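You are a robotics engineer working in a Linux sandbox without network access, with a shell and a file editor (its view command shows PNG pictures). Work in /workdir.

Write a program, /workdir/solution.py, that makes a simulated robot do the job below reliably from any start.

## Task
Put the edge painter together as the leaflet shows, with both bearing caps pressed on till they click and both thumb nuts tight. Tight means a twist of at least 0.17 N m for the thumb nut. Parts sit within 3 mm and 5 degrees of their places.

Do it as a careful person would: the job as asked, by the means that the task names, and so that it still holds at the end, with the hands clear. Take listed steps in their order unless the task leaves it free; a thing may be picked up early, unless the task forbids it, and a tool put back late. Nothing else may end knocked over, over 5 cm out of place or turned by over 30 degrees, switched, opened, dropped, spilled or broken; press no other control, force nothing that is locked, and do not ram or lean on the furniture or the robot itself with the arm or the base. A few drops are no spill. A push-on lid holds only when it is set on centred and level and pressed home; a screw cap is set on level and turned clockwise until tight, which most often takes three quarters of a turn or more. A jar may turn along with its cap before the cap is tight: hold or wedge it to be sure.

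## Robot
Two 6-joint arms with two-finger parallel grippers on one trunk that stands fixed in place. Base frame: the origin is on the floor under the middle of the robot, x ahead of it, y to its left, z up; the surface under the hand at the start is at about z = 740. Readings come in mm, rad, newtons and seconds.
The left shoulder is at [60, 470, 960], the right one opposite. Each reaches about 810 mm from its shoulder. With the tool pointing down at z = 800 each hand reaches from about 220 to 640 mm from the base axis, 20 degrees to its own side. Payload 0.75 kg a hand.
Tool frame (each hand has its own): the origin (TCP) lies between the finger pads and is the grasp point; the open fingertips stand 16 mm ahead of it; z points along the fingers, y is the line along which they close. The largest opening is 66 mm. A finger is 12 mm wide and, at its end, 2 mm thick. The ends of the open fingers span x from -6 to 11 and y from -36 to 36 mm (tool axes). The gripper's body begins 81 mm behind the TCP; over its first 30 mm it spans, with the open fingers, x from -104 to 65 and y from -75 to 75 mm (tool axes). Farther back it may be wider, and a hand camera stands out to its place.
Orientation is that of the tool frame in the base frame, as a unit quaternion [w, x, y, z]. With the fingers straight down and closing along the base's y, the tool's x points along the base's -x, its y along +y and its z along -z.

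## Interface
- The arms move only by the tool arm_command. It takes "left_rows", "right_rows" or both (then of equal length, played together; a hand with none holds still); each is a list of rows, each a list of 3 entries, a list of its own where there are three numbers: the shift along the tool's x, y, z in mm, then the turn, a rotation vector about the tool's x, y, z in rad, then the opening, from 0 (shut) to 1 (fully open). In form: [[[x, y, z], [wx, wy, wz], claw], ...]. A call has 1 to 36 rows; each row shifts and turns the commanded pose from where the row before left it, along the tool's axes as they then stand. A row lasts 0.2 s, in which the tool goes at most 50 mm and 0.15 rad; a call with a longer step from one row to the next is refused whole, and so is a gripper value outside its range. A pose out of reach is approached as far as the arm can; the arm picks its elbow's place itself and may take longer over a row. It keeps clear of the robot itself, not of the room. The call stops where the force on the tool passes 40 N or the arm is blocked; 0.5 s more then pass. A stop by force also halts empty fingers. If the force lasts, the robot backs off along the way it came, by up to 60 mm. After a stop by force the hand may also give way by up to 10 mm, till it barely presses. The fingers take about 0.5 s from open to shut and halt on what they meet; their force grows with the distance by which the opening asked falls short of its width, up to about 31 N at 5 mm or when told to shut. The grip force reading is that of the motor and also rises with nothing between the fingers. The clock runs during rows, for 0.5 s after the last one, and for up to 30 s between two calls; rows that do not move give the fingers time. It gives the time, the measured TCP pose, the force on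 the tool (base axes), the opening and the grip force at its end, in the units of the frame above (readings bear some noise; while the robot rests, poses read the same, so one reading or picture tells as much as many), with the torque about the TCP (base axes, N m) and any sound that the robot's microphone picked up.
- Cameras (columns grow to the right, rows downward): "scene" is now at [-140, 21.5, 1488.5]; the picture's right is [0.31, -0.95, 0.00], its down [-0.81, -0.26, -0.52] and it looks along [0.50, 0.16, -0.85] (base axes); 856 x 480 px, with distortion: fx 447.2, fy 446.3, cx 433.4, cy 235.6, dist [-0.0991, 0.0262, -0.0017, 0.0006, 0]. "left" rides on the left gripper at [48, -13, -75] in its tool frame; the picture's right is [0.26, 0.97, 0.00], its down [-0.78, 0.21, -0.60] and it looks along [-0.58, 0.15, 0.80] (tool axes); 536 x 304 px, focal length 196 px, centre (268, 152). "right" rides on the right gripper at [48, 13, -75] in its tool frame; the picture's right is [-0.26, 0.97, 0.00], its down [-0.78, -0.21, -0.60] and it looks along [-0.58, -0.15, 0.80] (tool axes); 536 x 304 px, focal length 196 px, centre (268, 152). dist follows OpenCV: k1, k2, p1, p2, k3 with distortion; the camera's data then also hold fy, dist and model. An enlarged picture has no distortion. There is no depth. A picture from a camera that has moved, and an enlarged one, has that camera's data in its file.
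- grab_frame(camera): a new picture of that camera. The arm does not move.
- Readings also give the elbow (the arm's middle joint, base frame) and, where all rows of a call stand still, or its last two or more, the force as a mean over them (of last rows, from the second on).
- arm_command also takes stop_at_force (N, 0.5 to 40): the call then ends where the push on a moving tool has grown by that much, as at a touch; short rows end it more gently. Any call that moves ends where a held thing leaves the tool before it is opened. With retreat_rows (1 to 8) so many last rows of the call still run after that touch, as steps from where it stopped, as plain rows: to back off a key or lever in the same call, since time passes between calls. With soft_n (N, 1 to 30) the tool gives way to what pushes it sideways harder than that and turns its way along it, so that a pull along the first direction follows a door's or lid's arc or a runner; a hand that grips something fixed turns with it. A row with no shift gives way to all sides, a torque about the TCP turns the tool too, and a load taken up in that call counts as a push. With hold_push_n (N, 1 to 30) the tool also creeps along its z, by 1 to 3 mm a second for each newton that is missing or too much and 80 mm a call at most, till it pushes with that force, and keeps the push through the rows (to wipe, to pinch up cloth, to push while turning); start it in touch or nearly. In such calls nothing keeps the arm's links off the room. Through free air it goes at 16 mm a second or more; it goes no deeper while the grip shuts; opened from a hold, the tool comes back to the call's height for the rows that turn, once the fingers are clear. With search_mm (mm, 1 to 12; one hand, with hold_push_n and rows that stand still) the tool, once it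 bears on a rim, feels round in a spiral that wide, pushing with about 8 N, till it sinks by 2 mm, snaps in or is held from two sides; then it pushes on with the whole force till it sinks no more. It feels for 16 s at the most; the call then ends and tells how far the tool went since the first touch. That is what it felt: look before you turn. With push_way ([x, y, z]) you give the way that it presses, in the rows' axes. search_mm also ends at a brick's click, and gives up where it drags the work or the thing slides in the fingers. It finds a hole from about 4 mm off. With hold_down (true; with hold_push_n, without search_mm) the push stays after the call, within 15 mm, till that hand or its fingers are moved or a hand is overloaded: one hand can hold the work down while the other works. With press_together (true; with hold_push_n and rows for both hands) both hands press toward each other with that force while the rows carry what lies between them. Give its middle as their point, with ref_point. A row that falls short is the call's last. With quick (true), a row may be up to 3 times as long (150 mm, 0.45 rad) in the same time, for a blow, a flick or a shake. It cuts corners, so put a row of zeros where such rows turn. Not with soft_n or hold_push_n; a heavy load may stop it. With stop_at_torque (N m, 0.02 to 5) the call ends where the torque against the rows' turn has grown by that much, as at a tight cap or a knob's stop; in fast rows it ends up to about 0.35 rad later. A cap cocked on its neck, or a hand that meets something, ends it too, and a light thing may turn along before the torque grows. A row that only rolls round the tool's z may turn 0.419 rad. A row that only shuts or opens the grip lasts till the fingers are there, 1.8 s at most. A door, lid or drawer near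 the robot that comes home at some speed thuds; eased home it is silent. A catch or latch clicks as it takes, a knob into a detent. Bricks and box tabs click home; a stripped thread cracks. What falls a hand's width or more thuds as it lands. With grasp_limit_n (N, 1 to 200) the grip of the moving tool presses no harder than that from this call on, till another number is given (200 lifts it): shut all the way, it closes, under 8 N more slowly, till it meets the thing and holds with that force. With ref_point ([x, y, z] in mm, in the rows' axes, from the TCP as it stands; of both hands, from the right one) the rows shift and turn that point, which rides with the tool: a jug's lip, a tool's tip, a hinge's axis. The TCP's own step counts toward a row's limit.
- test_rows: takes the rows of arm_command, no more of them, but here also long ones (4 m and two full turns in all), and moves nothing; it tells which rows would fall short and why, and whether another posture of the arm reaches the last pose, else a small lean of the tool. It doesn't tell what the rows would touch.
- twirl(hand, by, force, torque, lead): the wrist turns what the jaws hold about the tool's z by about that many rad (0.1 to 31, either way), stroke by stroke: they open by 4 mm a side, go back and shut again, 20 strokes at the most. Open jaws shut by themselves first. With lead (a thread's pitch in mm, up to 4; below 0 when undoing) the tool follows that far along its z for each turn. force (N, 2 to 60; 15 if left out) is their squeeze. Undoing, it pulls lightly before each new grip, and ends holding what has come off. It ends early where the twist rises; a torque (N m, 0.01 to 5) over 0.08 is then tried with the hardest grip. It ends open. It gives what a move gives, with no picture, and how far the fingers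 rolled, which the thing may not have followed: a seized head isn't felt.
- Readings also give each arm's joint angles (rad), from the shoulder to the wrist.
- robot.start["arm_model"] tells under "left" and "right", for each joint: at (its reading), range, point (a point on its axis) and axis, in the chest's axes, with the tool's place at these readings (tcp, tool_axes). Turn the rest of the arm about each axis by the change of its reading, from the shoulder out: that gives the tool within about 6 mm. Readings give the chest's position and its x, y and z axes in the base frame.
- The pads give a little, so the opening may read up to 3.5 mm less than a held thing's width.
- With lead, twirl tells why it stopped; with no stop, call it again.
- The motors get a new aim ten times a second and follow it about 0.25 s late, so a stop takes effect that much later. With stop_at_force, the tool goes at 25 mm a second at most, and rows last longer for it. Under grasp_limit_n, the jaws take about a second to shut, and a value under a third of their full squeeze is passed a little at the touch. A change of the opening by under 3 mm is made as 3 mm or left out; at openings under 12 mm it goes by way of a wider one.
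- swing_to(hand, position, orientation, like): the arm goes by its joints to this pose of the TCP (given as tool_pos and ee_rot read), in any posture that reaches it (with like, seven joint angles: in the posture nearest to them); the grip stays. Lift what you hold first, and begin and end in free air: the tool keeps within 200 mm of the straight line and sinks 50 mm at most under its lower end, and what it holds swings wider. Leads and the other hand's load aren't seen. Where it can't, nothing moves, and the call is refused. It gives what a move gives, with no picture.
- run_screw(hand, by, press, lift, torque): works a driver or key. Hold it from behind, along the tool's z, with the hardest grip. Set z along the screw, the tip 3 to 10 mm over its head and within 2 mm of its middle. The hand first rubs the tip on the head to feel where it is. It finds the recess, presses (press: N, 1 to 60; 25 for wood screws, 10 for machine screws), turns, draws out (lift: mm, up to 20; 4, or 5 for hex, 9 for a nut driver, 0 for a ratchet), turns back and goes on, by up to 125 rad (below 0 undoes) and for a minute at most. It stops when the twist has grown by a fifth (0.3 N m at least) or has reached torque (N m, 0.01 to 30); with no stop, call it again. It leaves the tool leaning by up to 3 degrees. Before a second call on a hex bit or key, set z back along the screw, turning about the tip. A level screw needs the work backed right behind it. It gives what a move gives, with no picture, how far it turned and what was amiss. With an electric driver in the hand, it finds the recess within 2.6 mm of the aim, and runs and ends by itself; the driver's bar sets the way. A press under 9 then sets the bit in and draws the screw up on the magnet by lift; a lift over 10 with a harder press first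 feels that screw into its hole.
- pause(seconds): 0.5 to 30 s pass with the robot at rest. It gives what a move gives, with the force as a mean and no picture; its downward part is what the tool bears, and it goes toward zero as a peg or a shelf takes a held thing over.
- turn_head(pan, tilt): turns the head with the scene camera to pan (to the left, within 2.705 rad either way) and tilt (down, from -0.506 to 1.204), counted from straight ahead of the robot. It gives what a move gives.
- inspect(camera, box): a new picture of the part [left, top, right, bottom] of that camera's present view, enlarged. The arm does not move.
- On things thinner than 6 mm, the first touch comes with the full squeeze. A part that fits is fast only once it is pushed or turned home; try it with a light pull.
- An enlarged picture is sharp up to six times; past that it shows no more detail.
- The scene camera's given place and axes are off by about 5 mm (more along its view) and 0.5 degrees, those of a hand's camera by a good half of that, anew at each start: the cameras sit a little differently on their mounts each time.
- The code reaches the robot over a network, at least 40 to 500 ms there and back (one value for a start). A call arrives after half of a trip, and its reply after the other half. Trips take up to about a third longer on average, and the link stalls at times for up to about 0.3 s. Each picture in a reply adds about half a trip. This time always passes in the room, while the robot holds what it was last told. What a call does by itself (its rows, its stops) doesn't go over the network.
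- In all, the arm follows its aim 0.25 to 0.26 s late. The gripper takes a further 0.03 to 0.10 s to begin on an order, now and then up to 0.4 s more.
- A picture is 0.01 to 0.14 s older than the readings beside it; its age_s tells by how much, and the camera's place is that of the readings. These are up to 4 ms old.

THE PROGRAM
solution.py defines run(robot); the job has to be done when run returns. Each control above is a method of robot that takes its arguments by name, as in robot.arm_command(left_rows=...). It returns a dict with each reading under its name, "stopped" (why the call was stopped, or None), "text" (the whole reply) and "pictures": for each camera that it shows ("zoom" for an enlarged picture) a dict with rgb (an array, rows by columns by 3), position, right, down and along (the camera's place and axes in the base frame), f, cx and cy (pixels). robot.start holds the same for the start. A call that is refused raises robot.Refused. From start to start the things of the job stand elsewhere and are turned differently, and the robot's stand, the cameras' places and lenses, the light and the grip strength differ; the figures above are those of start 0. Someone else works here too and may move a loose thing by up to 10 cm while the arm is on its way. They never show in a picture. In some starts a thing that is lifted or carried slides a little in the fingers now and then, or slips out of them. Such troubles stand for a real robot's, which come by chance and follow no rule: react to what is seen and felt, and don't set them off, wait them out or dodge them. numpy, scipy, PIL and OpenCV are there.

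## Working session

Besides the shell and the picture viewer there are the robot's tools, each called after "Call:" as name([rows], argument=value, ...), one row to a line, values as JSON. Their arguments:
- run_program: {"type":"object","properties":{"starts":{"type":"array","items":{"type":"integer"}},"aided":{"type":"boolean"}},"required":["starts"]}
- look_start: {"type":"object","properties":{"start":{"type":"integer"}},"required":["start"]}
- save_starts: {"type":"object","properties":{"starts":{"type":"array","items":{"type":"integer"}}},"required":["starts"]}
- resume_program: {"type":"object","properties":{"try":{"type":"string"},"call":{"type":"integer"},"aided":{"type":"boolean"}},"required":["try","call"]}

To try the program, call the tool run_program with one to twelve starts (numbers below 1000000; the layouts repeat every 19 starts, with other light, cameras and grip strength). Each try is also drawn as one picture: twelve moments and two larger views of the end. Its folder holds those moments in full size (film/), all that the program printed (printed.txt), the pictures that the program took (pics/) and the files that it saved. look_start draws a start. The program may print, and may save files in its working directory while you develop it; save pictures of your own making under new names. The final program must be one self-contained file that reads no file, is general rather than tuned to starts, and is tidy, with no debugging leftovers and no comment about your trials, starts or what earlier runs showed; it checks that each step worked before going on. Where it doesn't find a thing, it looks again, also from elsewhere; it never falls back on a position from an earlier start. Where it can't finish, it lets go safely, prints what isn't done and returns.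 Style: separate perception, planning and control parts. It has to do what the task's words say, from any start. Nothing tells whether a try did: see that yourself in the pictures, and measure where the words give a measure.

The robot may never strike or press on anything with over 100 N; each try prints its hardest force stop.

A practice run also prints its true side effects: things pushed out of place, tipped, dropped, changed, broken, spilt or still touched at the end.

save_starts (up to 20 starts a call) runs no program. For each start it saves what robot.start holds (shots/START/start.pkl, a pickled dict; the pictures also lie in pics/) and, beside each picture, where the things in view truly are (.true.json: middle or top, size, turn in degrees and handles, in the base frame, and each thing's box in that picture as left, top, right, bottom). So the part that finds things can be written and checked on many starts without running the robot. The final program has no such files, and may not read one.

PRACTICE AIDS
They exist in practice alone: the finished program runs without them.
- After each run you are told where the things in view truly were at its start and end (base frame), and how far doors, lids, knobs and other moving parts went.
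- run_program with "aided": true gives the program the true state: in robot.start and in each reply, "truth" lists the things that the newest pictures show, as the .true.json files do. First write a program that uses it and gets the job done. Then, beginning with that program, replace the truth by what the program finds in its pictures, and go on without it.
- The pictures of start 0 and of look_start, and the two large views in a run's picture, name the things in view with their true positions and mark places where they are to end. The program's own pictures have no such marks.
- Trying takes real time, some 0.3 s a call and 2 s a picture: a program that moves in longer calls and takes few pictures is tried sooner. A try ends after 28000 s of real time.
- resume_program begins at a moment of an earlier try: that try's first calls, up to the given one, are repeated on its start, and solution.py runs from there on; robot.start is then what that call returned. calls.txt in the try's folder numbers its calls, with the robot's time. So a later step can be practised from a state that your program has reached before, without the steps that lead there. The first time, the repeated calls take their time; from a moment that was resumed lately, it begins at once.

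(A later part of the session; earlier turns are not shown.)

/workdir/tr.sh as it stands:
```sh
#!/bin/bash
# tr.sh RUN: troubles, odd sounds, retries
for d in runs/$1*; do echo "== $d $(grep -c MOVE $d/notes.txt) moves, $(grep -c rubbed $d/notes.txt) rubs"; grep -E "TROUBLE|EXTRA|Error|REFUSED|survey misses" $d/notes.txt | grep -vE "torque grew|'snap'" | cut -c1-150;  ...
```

Call:
run_program(starts=[133,134,135,136,137,138,139,140,141,142,143,144], aided=true)

```text
start 133: the program ran to its end; ended at 1398 s after 920 calls; force stops 0; side effects: none; picture: runs/046_start133/film.png
truly, at the start (base frame, mm): edge painter frame middle [414.0, 89.0, 772.0], turned -171.0 degrees; paint trough middle [440.0, 307.0, 751.0], turned 124.0 degrees; paint roller middle [354.0, 273.0, 764.0], turned -74.0 degrees; paint wiper middle [287.0, 116.0, 751.0], turned 105.0 degrees; guide deck middle [456.0, -90.0, 748.0], turned -3.0 degrees; bearing cap middle [444.0, -234.0, 745.0], turned 29.0 degrees; bearing cap middle [236.0, 118.0, 745.0], turned -75.0 degrees; thumb nut middle [507.0, -7.0, 747.0], turned -14.0 degrees; thumb nut middle [347.0, -186.0, 747.0], turned -154.0 degrees; roller cradle middle [354.0, 272.0, 754.0], turned -74.0 degrees; oval turn lock middle [395.0, 395.0, 749.0], turned -90.0 degrees; name card frame middle [480.0, 400.0, 744.0], turned -90.0 degrees; knurled handle nut middle [320.0, 410.0, 748.0], turned -90.0 degrees; knurled handle nut middle [265.0, 410.0, 748.0], turned -90.0 degrees; strap keeper middle [385.0, 475.0, 744.0], turned -90.0 degrees; rivet cap middle [320.0, 471.0, 745.0], turned -90.0 degrees
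truly, at the end (base frame, mm): edge painter frame middle [404.0, 95.0, 772.0], turned -170.0 degrees; paint trough middle [404.0, 95.0, 763.0], turned 10.0 degrees; paint roller middle [404.0, 95.0, 779.0], turned -170.0 degrees; paint wiper middle [378.0, 90.0, 775.0], turned 10.0 degrees; guide deck middle [403.0, 95.0, 798.0], turned 9.0 degrees; bearing cap middle [400.0, 118.0, 792.0], turned 9.0 degrees; bearing cap middle [408.0, 71.0, 792.0], turned -171.0 degrees; thumb nut middle [348.0, 57.0, 800.0], turned -46.0 degrees; thumb nut middle [461.0, 132.0, 800.0], turned 148.0 degrees; rivet cap middle [320.0, 471.0, 745.0], turned -90.0 degrees; rivet cap middle [320.0, 523.0, 745.0], turned -90.0 degrees; knurled handle nut middle [320.0, 410.0, 748.0], turned -90.0 degrees; rivet cap middle [265.0, 471.0, 745.0], turned -90.0 degrees; strap keeper middle [385.0, 475.0, 744.0], turned -90.0 degrees; rivet cap middle [265.0, 523.0, 745.0], turned -90.0 degrees; knurled handle nut middle [265.0, 410.0, 748.0], turned -90.0 degrees
Trouble: the trough is not where it was
The edge painter is put together.
calls 920 clock 1398 real 907

start 134: the program ran to its end; ended at 1119 s after 856 calls; force stops 0; side effects: none; picture: runs/046_start134/film.png
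truly, at the start (base frame, mm): edge painter frame middle [400.0, 95.0, 772.0], turned 173.0 degrees; paint trough middle [498.0, 245.0, 751.0], turned 34.0 degrees; paint roller middle [402.0, 231.0, 764.0], turned -66.0 degrees; paint wiper middle [227.0, 136.0, 751.0], turned -139.0 degrees; guide deck middle [427.0, -96.0, 748.0], turned 54.0 degrees; bearing cap middle [495.0, 179.0, 745.0], turned -14.0 degrees; bearing cap middle [413.0, 336.0, 745.0], turned -74.0 degrees; thumb nut middle [296.0, 241.0, 747.0], turned -138.0 degrees; thumb nut middle [246.0, -114.0, 747.0], turned 77.0 degrees; oval turn lock middle [395.0, 445.0, 749.0], turned -90.0 degrees; name card frame middle [480.0, 450.0, 744.0], turned -90.0 degrees; roller cradle middle [402.0, 231.0, 754.0], turned -66.0 degrees; knurled handle nut middle [320.0, 460.0, 748.0], turned -90.0 degrees; ring tab middle [497.0, 540.0, 758.0], turned 0.0 degrees; strap keeper middle [385.0, 525.0, 744.0], turned -90.0 degrees; knurled handle nut middle [265.0, 460.0, 748.0], turned -90.0 degrees
truly, at the end (base frame, mm): edge painter frame middle [401.0, 102.0, 772.0], turned 171.0 degrees; paint roller middle [400.0, 103.0, 779.0], turned -9.0 degrees; paint wiper middle [375.0, 107.0, 775.0], turned -9.0 degrees; guide deck middle [400.0, 102.0, 798.0], turned -9.0 degrees; bearing cap middle [404.0, 125.0, 792.0], turned 171.0 degrees; bearing cap middle [397.0, 79.0, 792.0], turned 171.0 degrees; thumb nut middle [335.0, 84.0, 800.0], turned -31.0 degrees; thumb nut middle [466.0, 120.0, 800.0], turned -168.0 degrees; long divider middle [336.0, -540.0, 762.0], turned -90.0 degrees; short divider middle [304.0, -540.0, 762.0], turned -90.0 degrees; knurled handle nut middle [320.0, 460.0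, 748.0], turned -90.0 degrees; short divider middle [272.0, -540.0, 762.0], turned -90.0 degrees; rivet cap middle [320.0, 521.0, 745.0], turned -90.0 degrees; knurled handle nut middle [265.0, 460.0, 748.0], turned -90.0 degrees; short divider middle [240.0, -540.0, 762.0], turned -90.0 degrees; oval turn lock middle [395.0, 445.0, 749.0], turned -90.0 degrees
The edge painter is put together.
calls 856 clock 1119 real 808

start 135: the program ran to its end; ended at 1414 s after 905 calls; force stops 0; side effects: none; picture: runs/046_start135/film.png
truly, at the start (base frame, mm): edge painter frame middle [452.0, 70.0, 772.0], turned -166.0 degrees; paint trough middle [615.0, 10.0, 751.0], turned 76.0 degrees; paint roller middle [481.0, 184.0, 764.0], turned -108.0 degrees; paint wiper middle [388.0, -25.0, 751.0], turned 41.0 degrees; guide deck middle [538.0, -220.0, 748.0], turned 74.0 degrees; bearing cap middle [648.0, 116.0, 745.0], turned -170.0 degrees; bearing cap middle [495.0, -51.0, 745.0], turned 68.0 degrees; thumb nut middle [428.0, -109.0, 747.0], turned -104.0 degrees; thumb nut middle [445.0, -182.0, 747.0], turned -18.0 degrees; roller cradle middle [481.0, 183.0, 754.0], turned -108.0 degrees; knurled handle nut middle [365.0, 360.0, 748.0], turned -90.0 degrees; knurled handle nut middle [420.0, 360.0, 748.0], turned -90.0 degrees; oval turn lock middle [495.0, 345.0, 749.0], turned -90.0 degrees; rivet cap middle [365.0, 421.0, 745.0], turned -90.0 degrees; rivet cap middle [420.0, 421.0, 745.0], turned -90.0 degrees; strap keeper middle [485.0, 425.0, 744.0], turned -90.0 degrees
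truly, at the end (base frame, mm): edge painter frame middle [417.0, 82.0, 772.0], turned -161.0 degrees; paint trough middle [417.0, 82.0, 763.0], turned -160.0 degrees; paint roller middle [417.0, 82.0, 779.0], turned -161.0 degrees; guide deck middle [417.0, 82.0, 798.0], turned 20.0 degrees; bearing cap middle [425.0, 60.0, 792.0], turned -162.0 degrees; bearing cap middle [409.0, 104.0, 792.0], turned -161.0 degrees; thumb nut middle [466.0, 129.0, 800.0], turned -99.0 degrees; thumb nut middle [368.0, 35.0, 800.0], turned -28.0 degrees; rivet cap middle [365.0, 473.0, 745.0], turned -90.0 degrees; rivet cap middle [365.0, 421.0, 745.0], turned -90.0 degrees; rivet cap middle [365.0, 525.0, 745.0], turned -90.0 degrees; rivet cap middle [420.0, 473.0, 745.0], turned -90.0 degrees; knurled handle nut middle [365.0, 360.0, 748.0], turned -90.0 degrees; rivet cap middle [420.0, 421.0, 745.0], turned -90.0 degrees; rivet cap middle [420.0, 525.0, 745.0], turned -90.0 degrees; short divider middle [340.0, -640.0, 762.0], turned -90.0 degrees
Trouble: the fingers missed the thumb nut on its stud
The edge painter is put together.
calls 905 clock 1414 real 895

start 136: the program ran to its end; ended at 1216 s after 803 calls; force stops 0; side effects: none; picture: runs/046_start136/film.png
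truly, at the start (base frame, mm): edge painter frame middle [418.0, 94.0, 772.0], turned -165.0 degrees; paint trough middle [498.0, 235.0, 751.0], turned 116.0 degrees; paint roller middle [284.0, 235.0, 764.0], turned -89.0 degrees; paint wiper middle [269.0, -97.0, 751.0], turned -131.0 degrees; guide deck middle [432.0, -176.0, 748.0], turned 70.0 degrees; bearing cap middle [287.0, 91.0, 745.0], turned 80.0 degrees; bearing cap middle [342.0, -210.0, 745.0], turned 84.0 degrees; thumb nut middle [456.0, -53.0, 747.0], turned -125.0 degrees; thumb nut middle [323.0, -73.0, 747.0], turned -2.0 degrees; roller cradle middle [284.0, 235.0, 754.0], turned -89.0 degrees; case lid middle [390.0, -350.0, 767.0], turned 0.0 degrees; oval turn lock middle [395.0, 395.0, 749.0], turned -90.0 degrees; edge painter leaflet middle [682.0, 53.0, 873.0], turned -100.0 degrees; name card frame middle [480.0, 400.0, 744.0], turned -90.0 degrees; knurled handle nut middle [320.0, 410.0, 748.0], turned -90.0 degrees; knurled handle nut middle [265.0, 410.0, 748.0], turned -90.0 degrees
truly, at the end (base frame, mm): edge painter frame middle [415.0, 89.0, 772.0], turned -172.0 degrees; paint trough middle [414.0, 89.0, 763.0], turned 8.0 degrees; paint roller middle [415.0, 89.0, 779.0], turned -172.0 degrees; paint wiper middle [389.0, 85.0, 775.0], turned -172.0 degrees; guide deck middle [414.0, 89.0, 798.0], turned 8.0 degrees; bearing cap middle [418.0, 66.0, 792.0], turned -172.0 degrees; bearing cap middle [411.0, 112.0, 792.0], turned -172.0 degrees; thumb nut middle [357.0, 53.0, 800.0], turned -111.0 degrees; thumb nut middle [472.0, 126.0, 800.0], turned -9.0 degrees; rivet cap middle [320.0, 471.0, 745.0], turned -90.0 degrees; knurled handle nut middle [320.0, 410.0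, 748.0], turned -90.0 degrees; rivet cap middle [320.0, 523.0, 745.0], turned -90.0 degrees; strap keeper middle [385.0, 475.0, 744.0], turned -90.0 degrees; rivet cap middle [265.0, 471.0, 745.0], turned -90.0 degrees; long divider middle [336.0, -590.0, 762.0], turned -90.0 degrees; knurled handle nut middle [265.0, 410.0, 748.0], turned -90.0 degrees
The edge painter is put together.
calls 803 clock 1216 real 809

start 137: the program ran to its end; ended at 1139 s after 806 calls; force stops 0; side effects: none; picture: runs/046_start137/film.png
truly, at the start (base frame, mm): edge painter frame middle [360.0, -153.0, 772.0], turned 175.0 degrees; paint trough middle [458.0, -35.0, 751.0], turned -133.0 degrees; paint roller middle [294.0, 78.0, 764.0], turned -66.0 degrees; paint wiper middle [335.0, -252.0, 751.0], turned -17.0 degrees; guide deck middle [514.0, -294.0, 748.0], turned 85.0 degrees; bearing cap middle [224.0, -65.0, 745.0], turned -116.0 degrees; bearing cap middle [411.0, 59.0, 745.0], turned 17.0 degrees; thumb nut middle [526.0, -165.0, 747.0], turned 116.0 degrees; thumb nut middle [485.0, 61.0, 747.0], turned 37.0 degrees; roller cradle middle [294.0, 77.0, 754.0], turned -66.0 degrees; knurled handle nut middle [265.0, 260.0, 748.0], turned -90.0 degrees; knurled handle nut middle [320.0, 260.0, 748.0], turned -90.0 degrees; oval turn lock middle [395.0, 245.0, 749.0], turned -90.0 degrees; case lid middle [390.0, -500.0, 767.0], turned 0.0 degrees; rivet cap middle [265.0, 321.0, 745.0], turned -90.0 degrees; rivet cap middle [320.0, 321.0, 745.0], turned -90.0 degrees
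truly, at the end (base frame, mm): edge painter frame middle [358.0, -166.0, 772.0], turned 172.0 degrees; paint trough middle [358.0, -166.0, 763.0], turned -8.0 degrees; paint roller middle [358.0, -166.0, 779.0], turned -8.0 degrees; guide deck middle [358.0, -166.0, 798.0], turned 172.0 degrees; bearing cap middle [362.0, -143.0, 792.0], turned -8.0 degrees; bearing cap middle [355.0, -190.0, 793.0], turned -8.0 degrees; thumb nut middle [424.0, -147.0, 800.0], turned -137.0 degrees; thumb nut middle [293.0, -186.0, 800.0], turned 137.0 degrees; case lid middle [390.0, -500.0, 767.0], turned 0.0 degrees; rivet cap middle [320.0, 425.0, 745.0], turned -90.0 degrees; rivet cap middle [265.0, 425.0, 745.0], turned -90.0 degrees; strap keeper middle [385.0, 405.0, 744.0], turned -90.0 degrees; rivet cap middle [320.0, 373.0, 745.0], turned -90.0 degrees; rivet cap middle [265.0, 373.0, 745.0], turned -90.0 degrees; rolled handle middle [250.0, 620.0, 765.0], turned -90.0 degrees; rivet cap middle [320.0, 321.0, 745.0], turned -90.0 degrees
Trouble: the deck is not where it was
Trouble: the thumb nut slipped out of the fingers
The edge painter is put together.
calls 806 clock 1139 real 808

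start 138: the program ran to its end; ended at 1040 s after 809 calls; force stops 0; side effects: none; picture: runs/046_start138/film.png
truly, at the start (base frame, mm): edge painter frame middle [420.0, 11.0, 772.0], turned -170.0 degrees; paint trough middle [315.0, 189.0, 751.0], turned -17.0 degrees; paint roller middle [445.0, 188.0, 764.0], turned -104.0 degrees; paint wiper middle [540.0, 154.0, 751.0], turned 135.0 degrees; guide deck middle [394.0, -147.0, 748.0], turned -152.0 degrees; bearing cap middle [247.0, 142.0, 745.0], turned -113.0 degrees; bearing cap middle [548.0, -71.0, 745.0], turned -169.0 degrees; thumb nut middle [374.0, 95.0, 747.0], turned -84.0 degrees; thumb nut middle [259.0, 58.0, 747.0], turned 8.0 degrees; roller cradle middle [444.0, 187.0, 754.0], turned -104.0 degrees; case lid middle [390.0, -400.0, 767.0], turned 0.0 degrees; oval turn lock middle [395.0, 345.0, 749.0], turned -90.0 degrees; knurled handle nut middle [320.0, 360.0, 748.0], turned -90.0 degrees; knurled handle nut middle [265.0, 360.0, 748.0], turned -90.0 degrees; name card frame middle [480.0, 350.0, 744.0], turned -90.0 degrees; rivet cap middle [320.0, 421.0, 745.0], turned -90.0 degrees
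truly, at the end (base frame, mm): edge painter frame middle [338.0, -2.0, 772.0], turned -168.0 degrees; paint trough middle [338.0, -2.0, 763.0], turned 12.0 degrees; paint roller middle [338.0, -2.0, 779.0], turned 12.0 degrees; paint wiper middle [312.0, -7.0, 775.0], turned -169.0 degrees; guide deck middle [337.0, -3.0, 798.0], turned 12.0 degrees; bearing cap middle [333.0, 21.0, 792.0], turned -168.0 degrees; bearing cap middle [342.0, -25.0, 793.0], turned -168.0 degrees; thumb nut middle [393.0, 38.0, 800.0], turned -106.0 degrees; thumb nut middle [283.0, -42.0, 800.0], turned -37.0 degrees; case lid middle [390.0, -400.0, 767.0], turned 0.0 degrees; rivet cap middle [320.0, 473.0, 745.0], turned -90.0 degrees; rivet cap middle [320.0, 525.0, 745.0], turned -90.0 degrees; rivet cap middle [320.0, 421.0, 745.0], turned -90.0 degrees; rivet cap middle [265.0, 473.0, 745.0], turned -90.0 degrees; strap keeper middle [385.0, 505.0, 744.0], turned -90.0 degrees; strap keeper middle [385.0, 425.0, 744.0], turned -90.0 degrees
Trouble: the roller slipped out of the fingers
The edge painter is put together.
calls 809 clock 1040 real 757

start 139: the program ran to its end; ended at 1093 s after 765 calls; force stops 0; side effects: none; picture: runs/046_start139/film.png
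truly, at the start (base frame, mm): edge painter frame middle [433.0, 16.0, 772.0], turned 91.0 degrees; paint trough middle [544.0, 237.0, 751.0], turned -132.0 degrees; paint roller middle [407.0, 181.0, 764.0], turned -98.0 degrees; paint wiper middle [514.0, 166.0, 751.0], turned 123.0 degrees; guide deck middle [360.0, -209.0, 748.0], turned 105.0 degrees; bearing cap middle [261.0, -119.0, 745.0], turned -143.0 degrees; bearing cap middle [546.0, -6.0, 745.0], turned -11.0 degrees; thumb nut middle [478.0, -128.0, 747.0], turned 90.0 degrees; thumb nut middle [226.0, -43.0, 747.0], turned 121.0 degrees; roller cradle middle [407.0, 181.0, 754.0], turned -98.0 degrees; oval turn lock middle [395.0, 345.0, 749.0], turned -90.0 degrees; knurled handle nut middle [320.0, 360.0, 748.0], turned -90.0 degrees; knurled handle nut middle [265.0, 360.0, 748.0], turned -90.0 degrees; name card frame middle [480.0, 350.0, 744.0], turned -90.0 degrees; case lid middle [390.0, -400.0, 767.0], turned 0.0 degrees; rivet cap middle [320.0, 421.0, 745.0], turned -90.0 degrees
truly, at the end (base frame, mm): edge painter frame middle [327.0, 3.0, 772.0], turned 88.0 degrees; paint trough middle [326.0, 4.0, 763.0], turned -92.0 degrees; paint roller middle [326.0, 3.0, 779.0], turned 89.0 degrees; paint wiper middle [327.0, 30.0, 775.0], turned 88.0 degrees; guide deck middle [327.0, 3.0, 798.0], turned -92.0 degrees; bearing cap middle [303.0, 4.0, 792.0], turned 87.0 degrees; bearing cap middle [350.0, 3.0, 792.0], turned -92.0 degrees; thumb nut middle [352.0, -60.0, 800.0], turned 92.0 degrees; thumb nut middle [301.0, 66.0, 800.0], turned -166.0 degrees; case lid middle [390.0, -400.0, 767.0], turned 0.0 degrees; rivet cap middle [320.0, 473.0, 745.0], turned -90.0 degrees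; rivet cap middle [320.0, 421.0, 745.0], turned -90.0 degrees; rivet cap middle [320.0, 525.0, 745.0], turned -90.0 degrees; strap keeper middle [385.0, 505.0, 744.0], turned -90.0 degrees; rivet cap middle [265.0, 473.0, 745.0], turned -90.0 degrees; strap keeper middle [385.0, 425.0, 744.0], turned -90.0 degrees
The edge painter is put together.
calls 765 clock 1092 real 759

start 140: the program ran to its end; ended at 1055 s after 802 calls; force stops 0; side effects: none; picture: runs/046_start140/film.png
truly, at the start (base frame, mm): edge painter frame middle [379.0, 19.0, 772.0], turned 56.0 degrees; paint trough middle [407.0, 226.0, 751.0], turned 134.0 degrees; paint roller middle [295.0, 156.0, 764.0], turned -85.0 degrees; paint wiper middle [489.0, 166.0, 751.0], turned -18.0 degrees; guide deck middle [440.0, -233.0, 748.0], turned 102.0 degrees; bearing cap middle [527.0, -47.0, 745.0], turned 76.0 degrees; bearing cap middle [490.0, -95.0, 745.0], turned -155.0 degrees; thumb nut middle [355.0, -293.0, 747.0], turned 134.0 degrees; thumb nut middle [289.0, -124.0, 747.0], turned -167.0 degrees; roller cradle middle [295.0, 155.0, 754.0], turned -85.0 degrees; oval turn lock middle [395.0, 345.0, 749.0], turned -90.0 degrees; knurled handle nut middle [320.0, 360.0, 748.0], turned -90.0 degrees; name card frame middle [480.0, 350.0, 744.0], turned -90.0 degrees; knurled handle nut middle [265.0, 360.0, 748.0], turned -90.0 degrees; strap keeper middle [385.0, 425.0, 744.0], turned -90.0 degrees; rivet cap middle [320.0, 421.0, 745.0], turned -90.0 degrees
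truly, at the end (base frame, mm): edge painter frame middle [341.0, 15.0, 772.0], turned 58.0 degrees; paint trough middle [341.0, 16.0, 763.0], turned 58.0 degrees; paint roller middle [341.0, 16.0, 779.0], turned 58.0 degrees; guide deck middle [341.0, 16.0, 798.0], turned 58.0 degrees; bearing cap middle [321.0, 28.0, 792.0], turned -123.0 degrees; bearing cap middle [361.0, 3.0, 793.0], turned 58.0 degrees; thumb nut middle [332.0, -52.0, 800.0], turned 124.0 degrees; thumb nut middle [351.0, 83.0, 800.0], turned -102.0 degrees; case lid middle [390.0, -400.0, 767.0], turned 0.0 degrees; rivet cap middle [320.0, 473.0, 745.0], turned -90.0 degrees; rivet cap middle [320.0, 421.0, 745.0], turned -90.0 degrees; rivet cap middle [320.0, 525.0, 745.0], turned -90.0 degrees; rivet cap middle [265.0, 473.0, 745.0], turned -90.0 degrees; strap keeper middle [385.0, 505.0, 744.0], turned -90.0 degrees; strap keeper middle [385.0, 425.0, 744.0], turned -90.0 degrees; rivet cap middle [265.0, 421.0, 745.0], turned -90.0 degrees
The edge painter is put together.
calls 802 clock 1054 real 762

start 141: the program ran to its end; ended at 1334 s after 935 calls; force stops 0; side effects: none; picture: runs/046_start141/film.png
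truly, at the start (base frame, mm): edge painter frame middle [405.0, 63.0, 772.0], turned -91.0 degrees; paint trough middle [509.0, -13.0, 751.0], turned -63.0 degrees; paint roller middle [288.0, 198.0, 764.0], turned -83.0 degrees; paint wiper middle [294.0, 82.0, 751.0], turned -66.0 degrees; guide deck middle [454.0, -170.0, 748.0], turned -60.0 degrees; bearing cap middle [390.0, 252.0, 745.0], turned -116.0 degrees; bearing cap middle [499.0, 230.0, 745.0], turned -40.0 degrees; thumb nut middle [232.0, 31.0, 747.0], turned 162.0 degrees; thumb nut middle [236.0, -206.0, 747.0], turned 51.0 degrees; name card frame middle [480.0, 400.0, 744.0], turned -90.0 degrees; oval turn lock middle [395.0, 395.0, 749.0], turned -90.0 degrees; ring tab middle [497.0, 489.0, 758.0], turned 0.0 degrees; knurled handle nut middle [320.0, 410.0, 748.0], turned -90.0 degrees; strap keeper middle [385.0, 475.0, 744.0], turned -90.0 degrees; roller cradle middle [288.0, 197.0, 754.0], turned -83.0 degrees; tab rest middle [495.0, 520.0, 747.0], turned -90.0 degrees
truly, at the end (base frame, mm): edge painter frame middle [395.0, 55.0, 772.0], turned -104.0 degrees; paint trough middle [395.0, 56.0, 763.0], turned -104.0 degrees; paint roller middle [395.0, 55.0, 779.0], turned 77.0 degrees; guide deck middle [395.0, 55.0, 798.0], turned -104.0 degrees; bearing cap middle [418.0, 50.0, 792.0], turned -104.0 degrees; bearing cap middle [372.0, 61.0, 792.0], turned 76.0 degrees; thumb nut middle [408.0, -12.0, 800.0], turned -89.0 degrees; thumb nut middle [383.0, 122.0, 800.0], turned 46.0 degrees; rivet cap middle [320.0, 471.0, 745.0], turned -90.0 degrees; strap keeper middle [385.0, 475.0, 744.0], turned -90.0 degrees; rivet cap middle [320.0, 523.0, 745.0], turned -90.0 degrees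; knurled handle nut middle [320.0, 410.0, 748.0], turned -90.0 degrees; long divider middle [336.0, -590.0, 762.0], turned -90.0 degrees; rivet cap middle [265.0, 471.0, 745.0], turned -90.0 degrees; case lid middle [390.0, -350.0, 767.0], turned 0.0 degrees; short divider middle [304.0, -590.0, 762.0], turned -90.0 degrees
The edge painter is put together.
calls 935 clock 1334 real 885

start 142: the program ran to its end; ended at 1147 s after 769 calls; force stops 0; side effects: none; picture: runs/046_start142/film.png
truly, at the start (base frame, mm): edge painter frame middle [530.0, 20.0, 772.0], turned -90.0 degrees; paint trough middle [611.0, 77.0, 751.0], turned -88.0 degrees; paint roller middle [560.0, 167.0, 764.0], turned -61.0 degrees; paint wiper middle [630.0, -89.0, 751.0], turned 17.0 degrees; guide deck middle [490.0, -169.0, 748.0], turned 96.0 degrees; bearing cap middle [343.0, -108.0, 745.0], turned 18.0 degrees; bearing cap middle [335.0, -200.0, 745.0], turned 106.0 degrees; thumb nut middle [354.0, -1.0, 747.0], turned 53.0 degrees; thumb nut middle [427.0, 73.0, 747.0], turned -30.0 degrees; case lid middle [490.0, -400.0, 767.0], turned 0.0 degrees; knurled handle nut middle [365.0, 360.0, 748.0], turned -90.0 degrees; roller cradle middle [560.0, 167.0, 754.0], turned -61.0 degrees; knurled handle nut middle [420.0, 360.0, 748.0], turned -90.0 degrees
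truly, at the end (base frame, mm): edge painter frame middle [424.0, 89.0, 772.0], turned -140.0 degrees; paint trough middle [424.0, 89.0, 763.0], turned 40.0 degrees; paint roller middle [425.0, 89.0, 779.0], turned -140.0 degrees; paint wiper middle [404.0, 71.0, 775.0], turned 40.0 degrees; guide deck middle [424.0, 89.0, 798.0], turned 40.0 degrees; bearing cap middle [439.0, 71.0, 792.0], turned -140.0 degrees; bearing cap middle [409.0, 107.0, 792.0], turned -140.0 degrees; thumb nut middle [395.0, 28.0, 800.0], turned 43.0 degrees; thumb nut middle [453.0, 150.0, 800.0], turned -54.0 degrees; rivet cap middle [365.0, 473.0, 745.0], turned -90.0 degrees; rivet cap middle [365.0, 421.0, 745.0], turned -90.0 degrees; rivet cap middle [365.0, 525.0, 745.0], turned -90.0 degrees; rivet cap middle [420.0, 473.0, 745.0], turned -90.0 degrees; rivet cap middle [420.0, 421.0, 745.0], turned -90.0 degrees; knurled handle nut middle [365.0, 360.0, 748.0], turned -90.0 degrees; rivet cap middle [420.0, 525.0, 745.0], turned -90.0 degrees
The edge painter is put together.
calls 769 clock 1147 real 793

start 143: the program ran to its end; ended at 1264 s after 991 calls; force stops 0; side effects: none; picture: runs/046_start143/film.png
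truly, at the start (base frame, mm): edge painter frame middle [515.0, 9.0, 772.0], turned 16.0 degrees; paint trough middle [443.0, 175.0, 751.0], turned -28.0 degrees; paint roller middle [289.0, 130.0, 764.0], turned -98.0 degrees; paint wiper middle [312.0, -109.0, 751.0], turned 130.0 degrees; guide deck middle [477.0, -131.0, 748.0], turned -15.0 degrees; bearing cap middle [331.0, 55.0, 745.0], turned -32.0 degrees; bearing cap middle [282.0, -189.0, 745.0], turned -32.0 degrees; thumb nut middle [504.0, -243.0, 747.0], turned 131.0 degrees; thumb nut middle [373.0, -34.0, 747.0], turned -72.0 degrees; roller cradle middle [289.0, 130.0, 754.0], turned -98.0 degrees; case lid middle [440.0, -400.0, 767.0], turned 0.0 degrees; knurled handle nut middle [315.0, 360.0, 748.0], turned -90.0 degrees; knurled handle nut middle [370.0, 360.0, 748.0], turned -90.0 degrees; oval turn lock middle [445.0, 345.0, 749.0], turned -90.0 degrees; rivet cap middle [315.0, 421.0, 745.0], turned -90.0 degrees; rivet cap middle [370.0, 421.0, 745.0], turned -90.0 degrees
truly, at the end (base frame, mm): edge painter frame middle [376.0, -8.0, 772.0], turned 16.0 degrees; paint trough middle [375.0, -8.0, 763.0], turned -163.0 degrees; paint roller middle [375.0, -8.0, 779.0], turned 16.0 degrees; paint wiper middle [350.0, -16.0, 775.0], turned -163.0 degrees; guide deck middle [375.0, -9.0, 798.0], turned 16.0 degrees; bearing cap middle [369.0, 14.0, 792.0], turned -164.0 degrees; bearing cap middle [382.0, -30.0, 793.0], turned -164.0 degrees; thumb nut middle [427.0, 36.0, 800.0], turned 68.0 degrees; thumb nut middle [324.0, -52.0, 800.0], turned -130.0 degrees; rivet cap middle [315.0, 473.0, 745.0], turned -90.0 degrees; rivet cap middle [370.0, 473.0, 745.0], turned -90.0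 degrees; rivet cap middle [315.0, 525.0, 745.0], turned -90.0 degrees; rivet cap middle [370.0, 525.0, 745.0], turned -90.0 degrees; rivet cap middle [315.0, 421.0, 745.0], turned -90.0 degrees; rivet cap middle [370.0, 421.0, 745.0], turned -90.0 degrees; case lid middle [440.0, -400.0, 767.0], turned 0.0 degrees
Trouble: the trough does not sit in its place
The edge painter is put together.
calls 991 clock 1264 real 876

start 144: the program ran to its end; ended at 1718 s after 1347 calls; force stops 0; side effects: none; picture: runs/046_start144/film.png
truly, at the start (base frame, mm): edge painter frame middle [549.0, 158.0, 772.0], turned -81.0 degrees; paint trough middle [573.0, 302.0, 751.0], turned 65.0 degrees; paint roller middle [432.0, 162.0, 764.0], turned -96.0 degrees; paint wiper middle [559.0, 25.0, 751.0], turned 176.0 degrees; guide deck middle [401.0, -48.0, 748.0], turned 4.0 degrees; bearing cap middle [415.0, 84.0, 745.0], turned -115.0 degrees; bearing cap middle [334.0, 251.0, 745.0], turned -141.0 degrees; thumb nut middle [493.0, -177.0, 747.0], turned -160.0 degrees; thumb nut middle [333.0, -130.0, 747.0], turned 44.0 degrees; roller cradle middle [432.0, 162.0, 754.0], turned -96.0 degrees; oval turn lock middle [445.0, 395.0, 749.0], turned -90.0 degrees; knurled handle nut middle [370.0, 410.0, 748.0], turned -90.0 degrees; knurled handle nut middle [315.0, 410.0, 748.0], turned -90.0 degrees; name card frame middle [530.0, 400.0, 744.0], turned -90.0 degrees; rivet cap middle [370.0, 471.0, 745.0], turned -90.0 degrees; strap keeper middle [435.0, 475.0, 744.0], turned -90.0 degrees
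truly, at the end (base frame, mm): edge painter frame middle [505.0, 228.0, 772.0], turned -23.0 degrees; paint trough middle [505.0, 228.0, 763.0], turned -23.0 degrees; paint roller middle [505.0, 227.0, 779.0], turned -23.0 degrees; guide deck middle [505.0, 227.0, 798.0], turned -23.0 degrees; bearing cap middle [496.0, 206.0, 792.0], turned 156.0 degrees; bearing cap middle [515.0, 250.0, 792.0], turned 156.0 degrees; thumb nut middle [573.0, 229.0, 800.0], turned -16.0 degrees; thumb nut middle [437.0, 227.0, 800.0], turned 139.0 degrees; rivet cap middle [315.0, 471.0, 745.0], turned -90.0 degrees; rivet cap middle [315.0, 523.0, 745.0], turned -90.0 degrees; knurled handle nut middle [315.0, 410.0, 748.0], turned -90.0 degrees; rivet cap middle [370.0, 471.0, 745.0], turned -90.0 degrees; rivet cap middle [370.0, 523.0, 745.0], turned -90.0 degrees; knurled handle nut middle [370.0, 410.0, 748.0], turned -90.0 degrees; short divider middle [322.0, -590.0, 762.0], turned -90.0 degrees; short divider middle [354.0, -590.0, 762.0], turned -90.0 degrees
Trouble: the trough is not where it was
Trouble: the trough is not where it was
Trouble: the trough is not where it was
Trouble: the trough is not where it was
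Trouble: the left camera's view makes no sense
Trouble: the trough has turned in the fingers
Trouble: the trough does not sit in its place
Trouble: the trough does not sit in its place
Trouble: the roller slipped out of the fingers
The edge painter is put together.
calls 1347 clock 1718 real 1141
```

```bash
cd /workdir; python3 chk.py 046; ./tr.sh 046; grep -h "stroke" runs/046_start*/notes.txt | awk '$4=="True"{print $3,$6}' | sort | uniq -c
```

```text
046_start133 parts 8 worst mm 1.6 turn 1 tilt 0 | heard {'snap': 2} | firmed ['T', 'T'] | troubles 1
046_start134 parts 8 worst mm 1.4 turn 1 tilt 0 | heard {'snap': 2} | firmed ['T', 'T'] | troubles 0
046_start135 parts 8 worst mm 0.6 turn 1 tilt 0 | heard {'snap': 2} | firmed ['T', 'T'] | troubles 1
046_start136 parts 8 worst mm 1.0 turn 0 tilt 0 | heard {'snap': 2} | firmed ['F', 'F', 'F', 'T'] | troubles 0
046_start137 parts 8 worst mm 1.3 turn 0 tilt 0 | heard {'snap': 2} | firmed ['T', 'T'] | troubles 2
046_start138 parts 8 worst mm 1.4 turn 1 tilt 0 | heard {'snap': 2} | firmed ['T', 'T'] | troubles 1
046_start139 parts 8 worst mm 1.4 turn 1 tilt 0 | heard {'snap': 2} | firmed ['T', 'T'] | troubles 0
046_start140 parts 8 worst mm 1.4 turn 1 tilt 0 | heard {'snap': 2} | firmed ['T', 'T'] | troubles 0
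046_start141 parts 8 worst mm 1.0 turn 1 tilt 0 | heard {'snap': 2} | firmed ['T', 'T'] | troubles 0
046_start142 parts 8 worst mm 1.0 turn 0 tilt 0 | heard {'snap': 2} | firmed ['T', 'T'] | troubles 0
046_start143 parts 8 worst mm 1.4 turn 1 tilt 0 | heard {'snap': 2} | firmed ['T', 'F', 'T'] | troubles 1
046_start144 parts 8 worst mm 1.5 turn 1 tilt 0 | heard {'snap': 2} | firmed ['T', 'T'] | troubles 9
== runs/046_start133 15 moves, 4 rubs
63 TROUBLE the trough is not where it was
== runs/046_start134 14 moves, 5 rubs
== runs/046_start135 15 moves, 2 rubs
838 TROUBLE the fingers missed the thumb nut on its stud
== runs/046_start136 12 moves, 2 rubs
== runs/046_start137 14 moves, 0 rubs
363 TROUBLE the deck is not where it was
447 EXTRA arm_command stopped in row 5 (right hand): the held thing left the tool; the commanded pose is now the measured one {}
448 TROUBLE the thumb nut slipped out of the fingers
455 survey misses thumb nut 0.38 179
== runs/046_start138 14 moves, 4 rubs
194 EXTRA arm_command stopped in row 5 (left hand): the held thing left the tool; the commanded pose is now the measured one {}
195 TROUBLE the roller slipped out of the fingers
== runs/046_start139 13 moves, 1 rubs
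== runs/046_start140 14 moves, 2 rubs
== runs/046_start141 16 moves, 4 rubs
== runs/046_start142 13 moves, 2 rubs
== runs/046_start143 18 moves, 6 rubs
238 TROUBLE the trough does not sit in its place
== runs/046_start144 28 moves, 14 rubs
62 TROUBLE the trough is not where it was
92 TROUBLE the trough is not where it was
102 TROUBLE the trough is not where it was
113 TROUBLE the trough is not where it was
135 TROUBLE the left camera's view makes no sense
246 TROUBLE the trough has turned in the fingers
425 TROUBLE the trough does not sit in its place
549 TROUBLE the trough does not sit in its place
681 EXTRA arm_command stopped in row 5 (left hand): the held thing left the tool; the commanded pose is now the measured one {}
682 TROUBLE the roller slipped out of the fingers
      3 1.50 20.20
      4 1.50 20.30
     16 1.50 20.40
     14 1.50 20.50
      3 1.50 20.60
      4 1.50 20.70
      1 1.50 20.80
      3 1.50 20.90
```

```bash
cd /workdir && awk '$1<=260' runs/046_start144/notes.txt | grep -v "lined up\|measured\|settled" | cut -c1-160 | head -120
```

```text
5 mat [451.51  64.19] 0.67
5    guess frame 0 [104.61  88.5   -0.01] 0.76 799 0.85
5    guess frame 0 [104.6   88.51  -0.01] 0.76 799 0.85
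5 found frame [556.28 152.49 740.01] [-0.  0.  1.]
5    guess cradle 0 [-12.36  92.47  -0.01] 0.77 522 0.78
5    guess cradle 0 [-12.36  92.47  -0.01] 0.77 522 0.78
5    guess cradle 0 [ 158.28 -250.88   -0.  ] 0.36 496 0.15
5    guess cradle 0 [ 157.67 -253.43    0.  ] 0.33 537 0.13
5    guess cradle 0 [  62.89 -250.85   -0.  ] 0.34 509 0.19
5    guess cradle 0 [  62.88 -250.87   -0.  ] 0.34 509 0.19
5    guess cradle 0 [ -41.07 -253.06   -0.  ] 0.20 535 0.02
5    guess cradle 0 [ -38.21 -251.52   -0.  ] 0.21 533 0.02
5    guess cradle 0 [206.19 154.56   0.  ] 0.37 537 0.18
5 found cradle [439.33 156.68 740.  ] [-0. -0.  1.]
5 found roller [439.33 156.69 764.  ] [-0. -0.  1.]
5    guess deck 0 [ -43.77 -117.68   -0.  ] 0.84 386 0.96
5    guess deck 0 [ -43.77 -117.67   -0.  ] 0.84 386 0.96
5 found deck [407.51 -53.4  739.98] [-0. -0.  1.]
5    guess trough 0 [ -97.79 -117.98   -0.  ] 0.55 252 0.26
5    guess trough 0 [ -97.79 -117.98   -0.  ] 0.55 252 0.25
5    guess trough 0 [ -80.   -125.47   18.  ] 0.61 162 0.27
5    guess trough 0 [ -81.05 -109.51   18.  ] 0.67 153 0.32
5    guess trough 0 [ -97.76 -118.33   21.99] 0.60 154 0.26
5    guess trough 0 [ -97.89 -118.28   21.99] 0.58 154 0.25
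5    guess trough 0 [  -0.87 -101.19   -0.  ] 0.52 246 0.22
5    guess trough 0 [  -9.97 -112.19    0.  ] 0.52 278 0.23
5    guess trough 0 [ -16.72 -101.29   18.  ] 0.68 149 0.34
5    guess trough 0 [ -16.72 -101.31   18.  ] 0.69 149 0.34
5    guess trough 0 [  -1.49 -101.44   22.  ] 0.68 139 0.33
5    guess trough 0 [ -10.29 -112.32   22.  ] 0.60 180 0.26
5    guess trough 0 [128.44 231.9   -0.  ] 0.79 299 0.86
5    guess trough 0 [128.49 231.89  -0.  ] 0.80 299 0.87
5    guess trough 0 [112.04 229.87  18.  ] 0.67 201 0.67
5    guess trough 0 [112.32 229.97  18.  ] 0.68 201 0.68
5    guess trough 0 [128.53 231.98  22.  ] 0.78 201 0.81
5    guess trough 0 [128.76 231.94  22.  ] 0.77 201 0.80
5 found trough [580.46 295.83 740.03] [ 0. -0.  1.]
5    guess wiper 0 [114.7  -44.45   0.  ] 0.85 158 0.99
5    guess wiper 0 [114.71 -44.51   0.  ] 0.85 158 0.99
5    guess wiper 0 [128.47 -44.82   8.5 ] 0.81 158 0.90
5    guess wiper 0 [128.46 -45.2    8.5 ] 0.79 158 0.89
5    guess wiper 0 [117.88 -35.39  14.5 ] 0.52 203 0.56
5    guess wiper 0 [107.65 -58.95  14.5 ] 0.58 182 0.56
5    guess wiper 0 [114.68 -44.44  22.  ] 0.67 208 0.77
5    guess wiper 0 [114.66 -44.46  22.  ] 0.64 208 0.74
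5 found wiper [566.13  19.51 740.01] [0. 0. 1.]
5    guess thumb nut 0 [-112.29 -199.87    7.  ] 0.85 180 0.92
5    guess thumb nut 0 [-114.47 -199.21   10.8 ] 0.74 182 0.77
5    guess thumb nut 0 [-114.43 -199.27   10.8 ] 0.73 182 0.77
5    guess thumb nut 0 [-112.29 -199.87    7.  ] 0.84 180 0.87
5 found thumb nut [ 338.83 -135.47  746.97] [ 0. -0.  1.]
5    guess thumb nut 0 [  47.84 -246.98    7.  ] 0.84 181 0.88
5    guess thumb nut 0 [  44.84 -246.     10.8 ] 0.76 181 0.76
5    guess thumb nut 0 [  44.78 -246.13   10.8 ] 0.77 182 0.77
5    guess thumb nut 0 [  47.84 -246.98    7.  ] 0.84 181 0.84
5 found thumb nut [ 498.87 -182.89  746.99] [ 0. -0.  1.]
5    guess bearing cap 0 [-29.82  14.43   5.  ] 0.86 159 0.82
5    guess bearing cap 0 [-29.79  14.42   5.  ] 0.82 197 0.79
5    guess bearing cap 0 [-30.75  14.47   6.  ] 0.80 159 0.71
5    guess bearing cap 0 [-30.72  14.43   6.  ] 0.79 159 0.71
5    guess bearing cap 0 [-30.72  14.47   6.  ] 0.73 197 0.65
5    guess bearing cap 0 [-30.68  14.44   6.  ] 0.73 197 0.65
5 found bearing cap [421.72  78.68 745.  ] [ 0.  1. -0.]
5    guess bearing cap 0 [-111.55  181.33    5.  ] 0.85 191 0.75
5    guess bearing cap 0 [-111.39  181.19    5.  ] 0.84 175 0.74
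5    guess bearing cap 0 [-112.33  180.68    6.  ] 0.71 159 0.55
5    guess bearing cap 0 [-111.93  180.84    6.  ] 0.71 159 0.55
5    guess bearing cap 0 [-113.13  180.1     6.  ] 0.66 197 0.50
5    guess bearing cap 0 [-112.27  180.6     6.  ] 0.66 197 0.50
5    guess bearing cap 0 [-225.58  286.8     5.  ] 0.44 161 0.36
5    guess bearing cap 0 [-225.61  287.13    5.  ] 0.49 125 0.40
5    guess bearing cap 0 [-225.36  285.52    6.  ] 0.58 127 0.43
5    guess bearing cap 0 [-225.37  285.43    6.  ] 0.55 135 0.39
5    guess bearing cap 0 [-225.4   280.78    6.  ] 0.57 165 0.42
5    guess bearing cap 0 [-225.43  285.36    6.  ] 0.55 167 0.39
5    guess bearing cap 0 [-225.97  219.52    5.  ] 0.45 151 0.40
5    guess bearing cap 0 [-225.98  219.7     5.  ] 0.48 124 0.43
5    guess bearing cap 0 [-225.56  217.13    6.  ] 0.60 127 0.46
5    guess bearing cap 0 [-225.66  221.18    6.  ] 0.59 125 0.47
5    guess bearing cap 0 [-225.56  216.71    6.  ] 0.55 165 0.44
5    guess bearing cap 0 [-225.69  221.18    6.  ] 0.53 163 0.42
5    guess bearing cap 0 [-225.69  247.74    5.  ] 0.47 157 0.40
5    guess bearing cap 0 [-225.7   247.76    5.  ] 0.51 125 0.43
5    guess bearing cap 0 [-225.49  247.15    6.  ] 0.55 127 0.41
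5    guess bearing cap 0 [-225.09  257.54    6.  ] 0.46 144 0.30
5    guess bearing cap 0 [-225.45  250.66    6.  ] 0.51 165 0.36
5    guess bearing cap 0 [-223.14  259.56    6.  ] 0.38 183 0.17
5 found bearing cap [340.32 245.73 745.  ] [-0.  1.  0.]
9 mount left 0.82 [1.2 0.5 -0.9 | 0.4 0.7 0.3]
12 mount left 0.81 [1.6 0.4 -1.1 | 0.3 0.5 0.2]
14 look left [10.3 -0.3 0.7 | 1.0 0.7 -0.9] sup 0.77 n 4270 fr78 cr79 ro78 de82 tr84 wi84 ca83 ca84 9.0s
19 mount left 0.83 [1.4 0.4 -1.1 | 0.3 0.6 0.2]
22 mount left 0.82 [1.5 0.3 -1.1 | 0.3 0.5 0.2]
24 look left [-1.0 -4.1 -1.3 | -0.5 0.0 0.0] sup 0.76 n 3820 fr78 cr76 ro78 de82 tr84 wi80 nu68 ca84 ca79 9.2s
27 look left [-0.7 0.7 0.3 | 0.0 -0.1 0.0] sup 0.79 n 3320 fr76 cr78 ro75 de80 tr83 wi84 nu84 ca83 4.2s
30 look left [0.8 -0.2 -0.7 | 0.4 0.1 -0.0] sup 0.78 n 2807 fr80 cr76 ro74 de80 tr83 ca78 ca83 1.5s
36 mount right 0.83 [-1.2 0.4 0.9 | -0.4 0.3 -0.2]
39 mount right 0.81 [-0.8 0.4 0.7 | -0.4 0.1 -0.1]
41 look right [9.3 -7.0 1.5 | -1.3 -0.3 1.3] sup 0.78 n 3559 fr77 cr79 ro76 de83 tr73 wi83 nu84 nu77 ca84 10.5s
45 mount right 0.82 [-0.9 0.4 0.7 | -0.4 0.2 -0.2]
48 mount right 0.83 [-0.8 0.4 0.7 | -0.4 0.1 -0.1]
50 look right [0.6 3.9 -0.7 | 0.8 -0.0 0.3] sup 0.68 n 4722 fr75 cr73 ro68 de82 tr74 wi81 nu85 ca82 ca79 8.9s
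53 look right [-1.0 -0.7 -0.7 | 0.1 0.4 -0.1] sup 0.78 n 3126 fr77 cr82 ro73 de79 wi84 nu84 ca83 ca85 2.0s
57 look right [-0.2 0.1 -0.4 | 0.1 0.2 0.0] sup 0.79 n 2814 fr75 cr73 de84 wi82 nu78 ca82 2.9s
57 MOVE trough left w36 lean 0>0 skew 0 [581. 296.] -> [336.  54.] 
62 look left [0.5 -1.0 -0.0 | 0.0 -0.0 -0.1] sup 0.57 n 2765 fr75 cr78 ro74 de82 tr16 wi81 ca83 2.6s
62 TROUBLE the trough is not where it was
69    guess trough 0 [ -97.7  -118.02   -0.  ] 0.53 252 0.24
69    guess trough 0 [ -97.65 -118.03   -0.  ] 0.54 252 0.24
69    guess trough 0 [ -80.99 -109.57   18.  ] 0.67 154 0.32
69    guess trough 0 [ -79.52 -124.82   18.  ] 0.64 170 0.31
69    guess trough 0 [ -97.79 -118.58   22.  ] 0.58 154 0.25
69    guess trough 0 [ -97.73 -118.29   21.99] 0.58 154 0.25
69    guess trough 0 [  -1.   -101.13   -0.  ] 0.53 246 0.23
69    guess trough 0 [  -1.03 -101.16   -0.  ] 0.53 246 0.23
69    guess trough 0 [ -16.77 -101.35   18.  ] 0.72 149 0.37
69    guess trough 0 [ -16.7  -101.44   18.  ] 0.72 149 0.37
69    guess trough 0 [  -1.52 -101.4    22.  ] 0.73 139 0.37
69    guess trough 0 [  -1.45 -101.41   22.  ] 0.76 138 0.40
69    guess trough 0 [174.45 101.04   0.  ] 0.44 242 0.39
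```

```bash
cd /workdir && awk '$1>=815 && $1<=850' runs/046_start135/notes.txt | cut -c1-160 | head -50; echo; awk '$1>=200 && $1<=245' runs/046_start143/notes.txt | grep -v "lined up" | cut -c1-160 | head -50
```

```text
815 stroke 5.30 False -2.67 20.40
820 look left [-0.1 -0.1 -0.1 | 0.1 -0.1 0.1] sup 0.76 n 1735 fr76 cr73 0.9s
820    measured 0.74 0.74 0.75
820 seated thumb nut [-0.2 -0.3 0.0 | 1.2 0.7 0.6] 0.74 318
822 lined up 2 0.34 0.04
823 at nut [-0.9 0.6 -1.0 | 0.4 0.8 -0.5] 0.58 [0.0 -2.6 -0.3 | 0.1 0.3 0.5]
824   shut 20.70 33.20
824   yaw ([420.0, 79.0], -164.0, [72.0, 133.0])
825 stroke 1.50 False 1.13 20.60
830 look left [0.1 -0.2 -0.2 | 0.1 -0.0 0.1] sup 0.75 n 1795 fr75 cr73 1.1s
830    measured 0.73 0.73 0.75
830 seated thumb nut [-0.2 -0.0 -0.3 | 0.9 0.7 0.9] 0.73 320
833 lined up 1 0.48 18.00
836 lined up 1 0.76 -1.50
837 at nut [-1.6 1.3 -3.2 | 0.1 0.4 -0.6] 0.02 [5.6 -2.2 0.6 | 0.1 0.6 0.5]
838   shut 27.40 33.10
838 TROUBLE the fingers missed the thumb nut on its stud
841 STATE thumb nut
849 look left [-0.1 -0.2 -0.1 | 0.1 -0.0 -0.0] sup 0.76 n 2766 fr72 cr80 1.0s
849    measured 0.73 0.73 0.00
849    measured 0.71 0.72 0.74
849 seated thumb nut [-0.2 -0.5 0.1 | 0.3 -0.7 -0.5] 0.71 352
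849 STATE screw

207 lowered wiper [1.0 0.7 -0.3 | -0.7 0.1 0.0]
217 rubbed [0.1 2.0 -0.6 | -0.8 0.8 -0.2]
220 rubbed [-5.4 -1.7 -4.4 | -2.2 1.6 0.3]
224 lowered wiper [0.5 1.2 -0.2 | -0.3 -0.1 0.0]
230 look right [-0.8 -0.2 0.2 | 0.1 -0.2 0.1] sup 0.70 n 1609 fr63 de85 nu83 1.6s
230    measured 0.63 0.66 0.66
230    measured 0.70 0.69 0.83
230 seated trough [4.1 0.6 4.5 | -0.2 -6.8 0.2] 0.83 294
234 look right [-0.1 0.0 0.1 | 0.1 0.0 0.1] sup 0.76 n 2325 fr67 de76 ca85 2.2s
234    measured 0.67 0.68 0.00
234    measured 0.68 0.83 0.00
234 seated trough [5.0 0.3 3.8 | -0.1 -6.4 0.1] 0.83 378
238 look right [-0.2 -0.2 -0.3 | -0.0 -0.1 -0.0] sup 0.75 n 1676 fr64 cr82 de79 1.8s
238    measured 0.64 0.65 0.00
238    measured 0.74 0.75 0.78
238 seated trough [0.4 -0.4 1.6 | -1.7 -3.7 -0.0] 0.74 330
238 TROUBLE the trough does not sit in its place
241 STATE trough
245 MOVE wiper right w17 lean 3>0 skew 0 [346. -12.] -> [ 348. -119.] 
```

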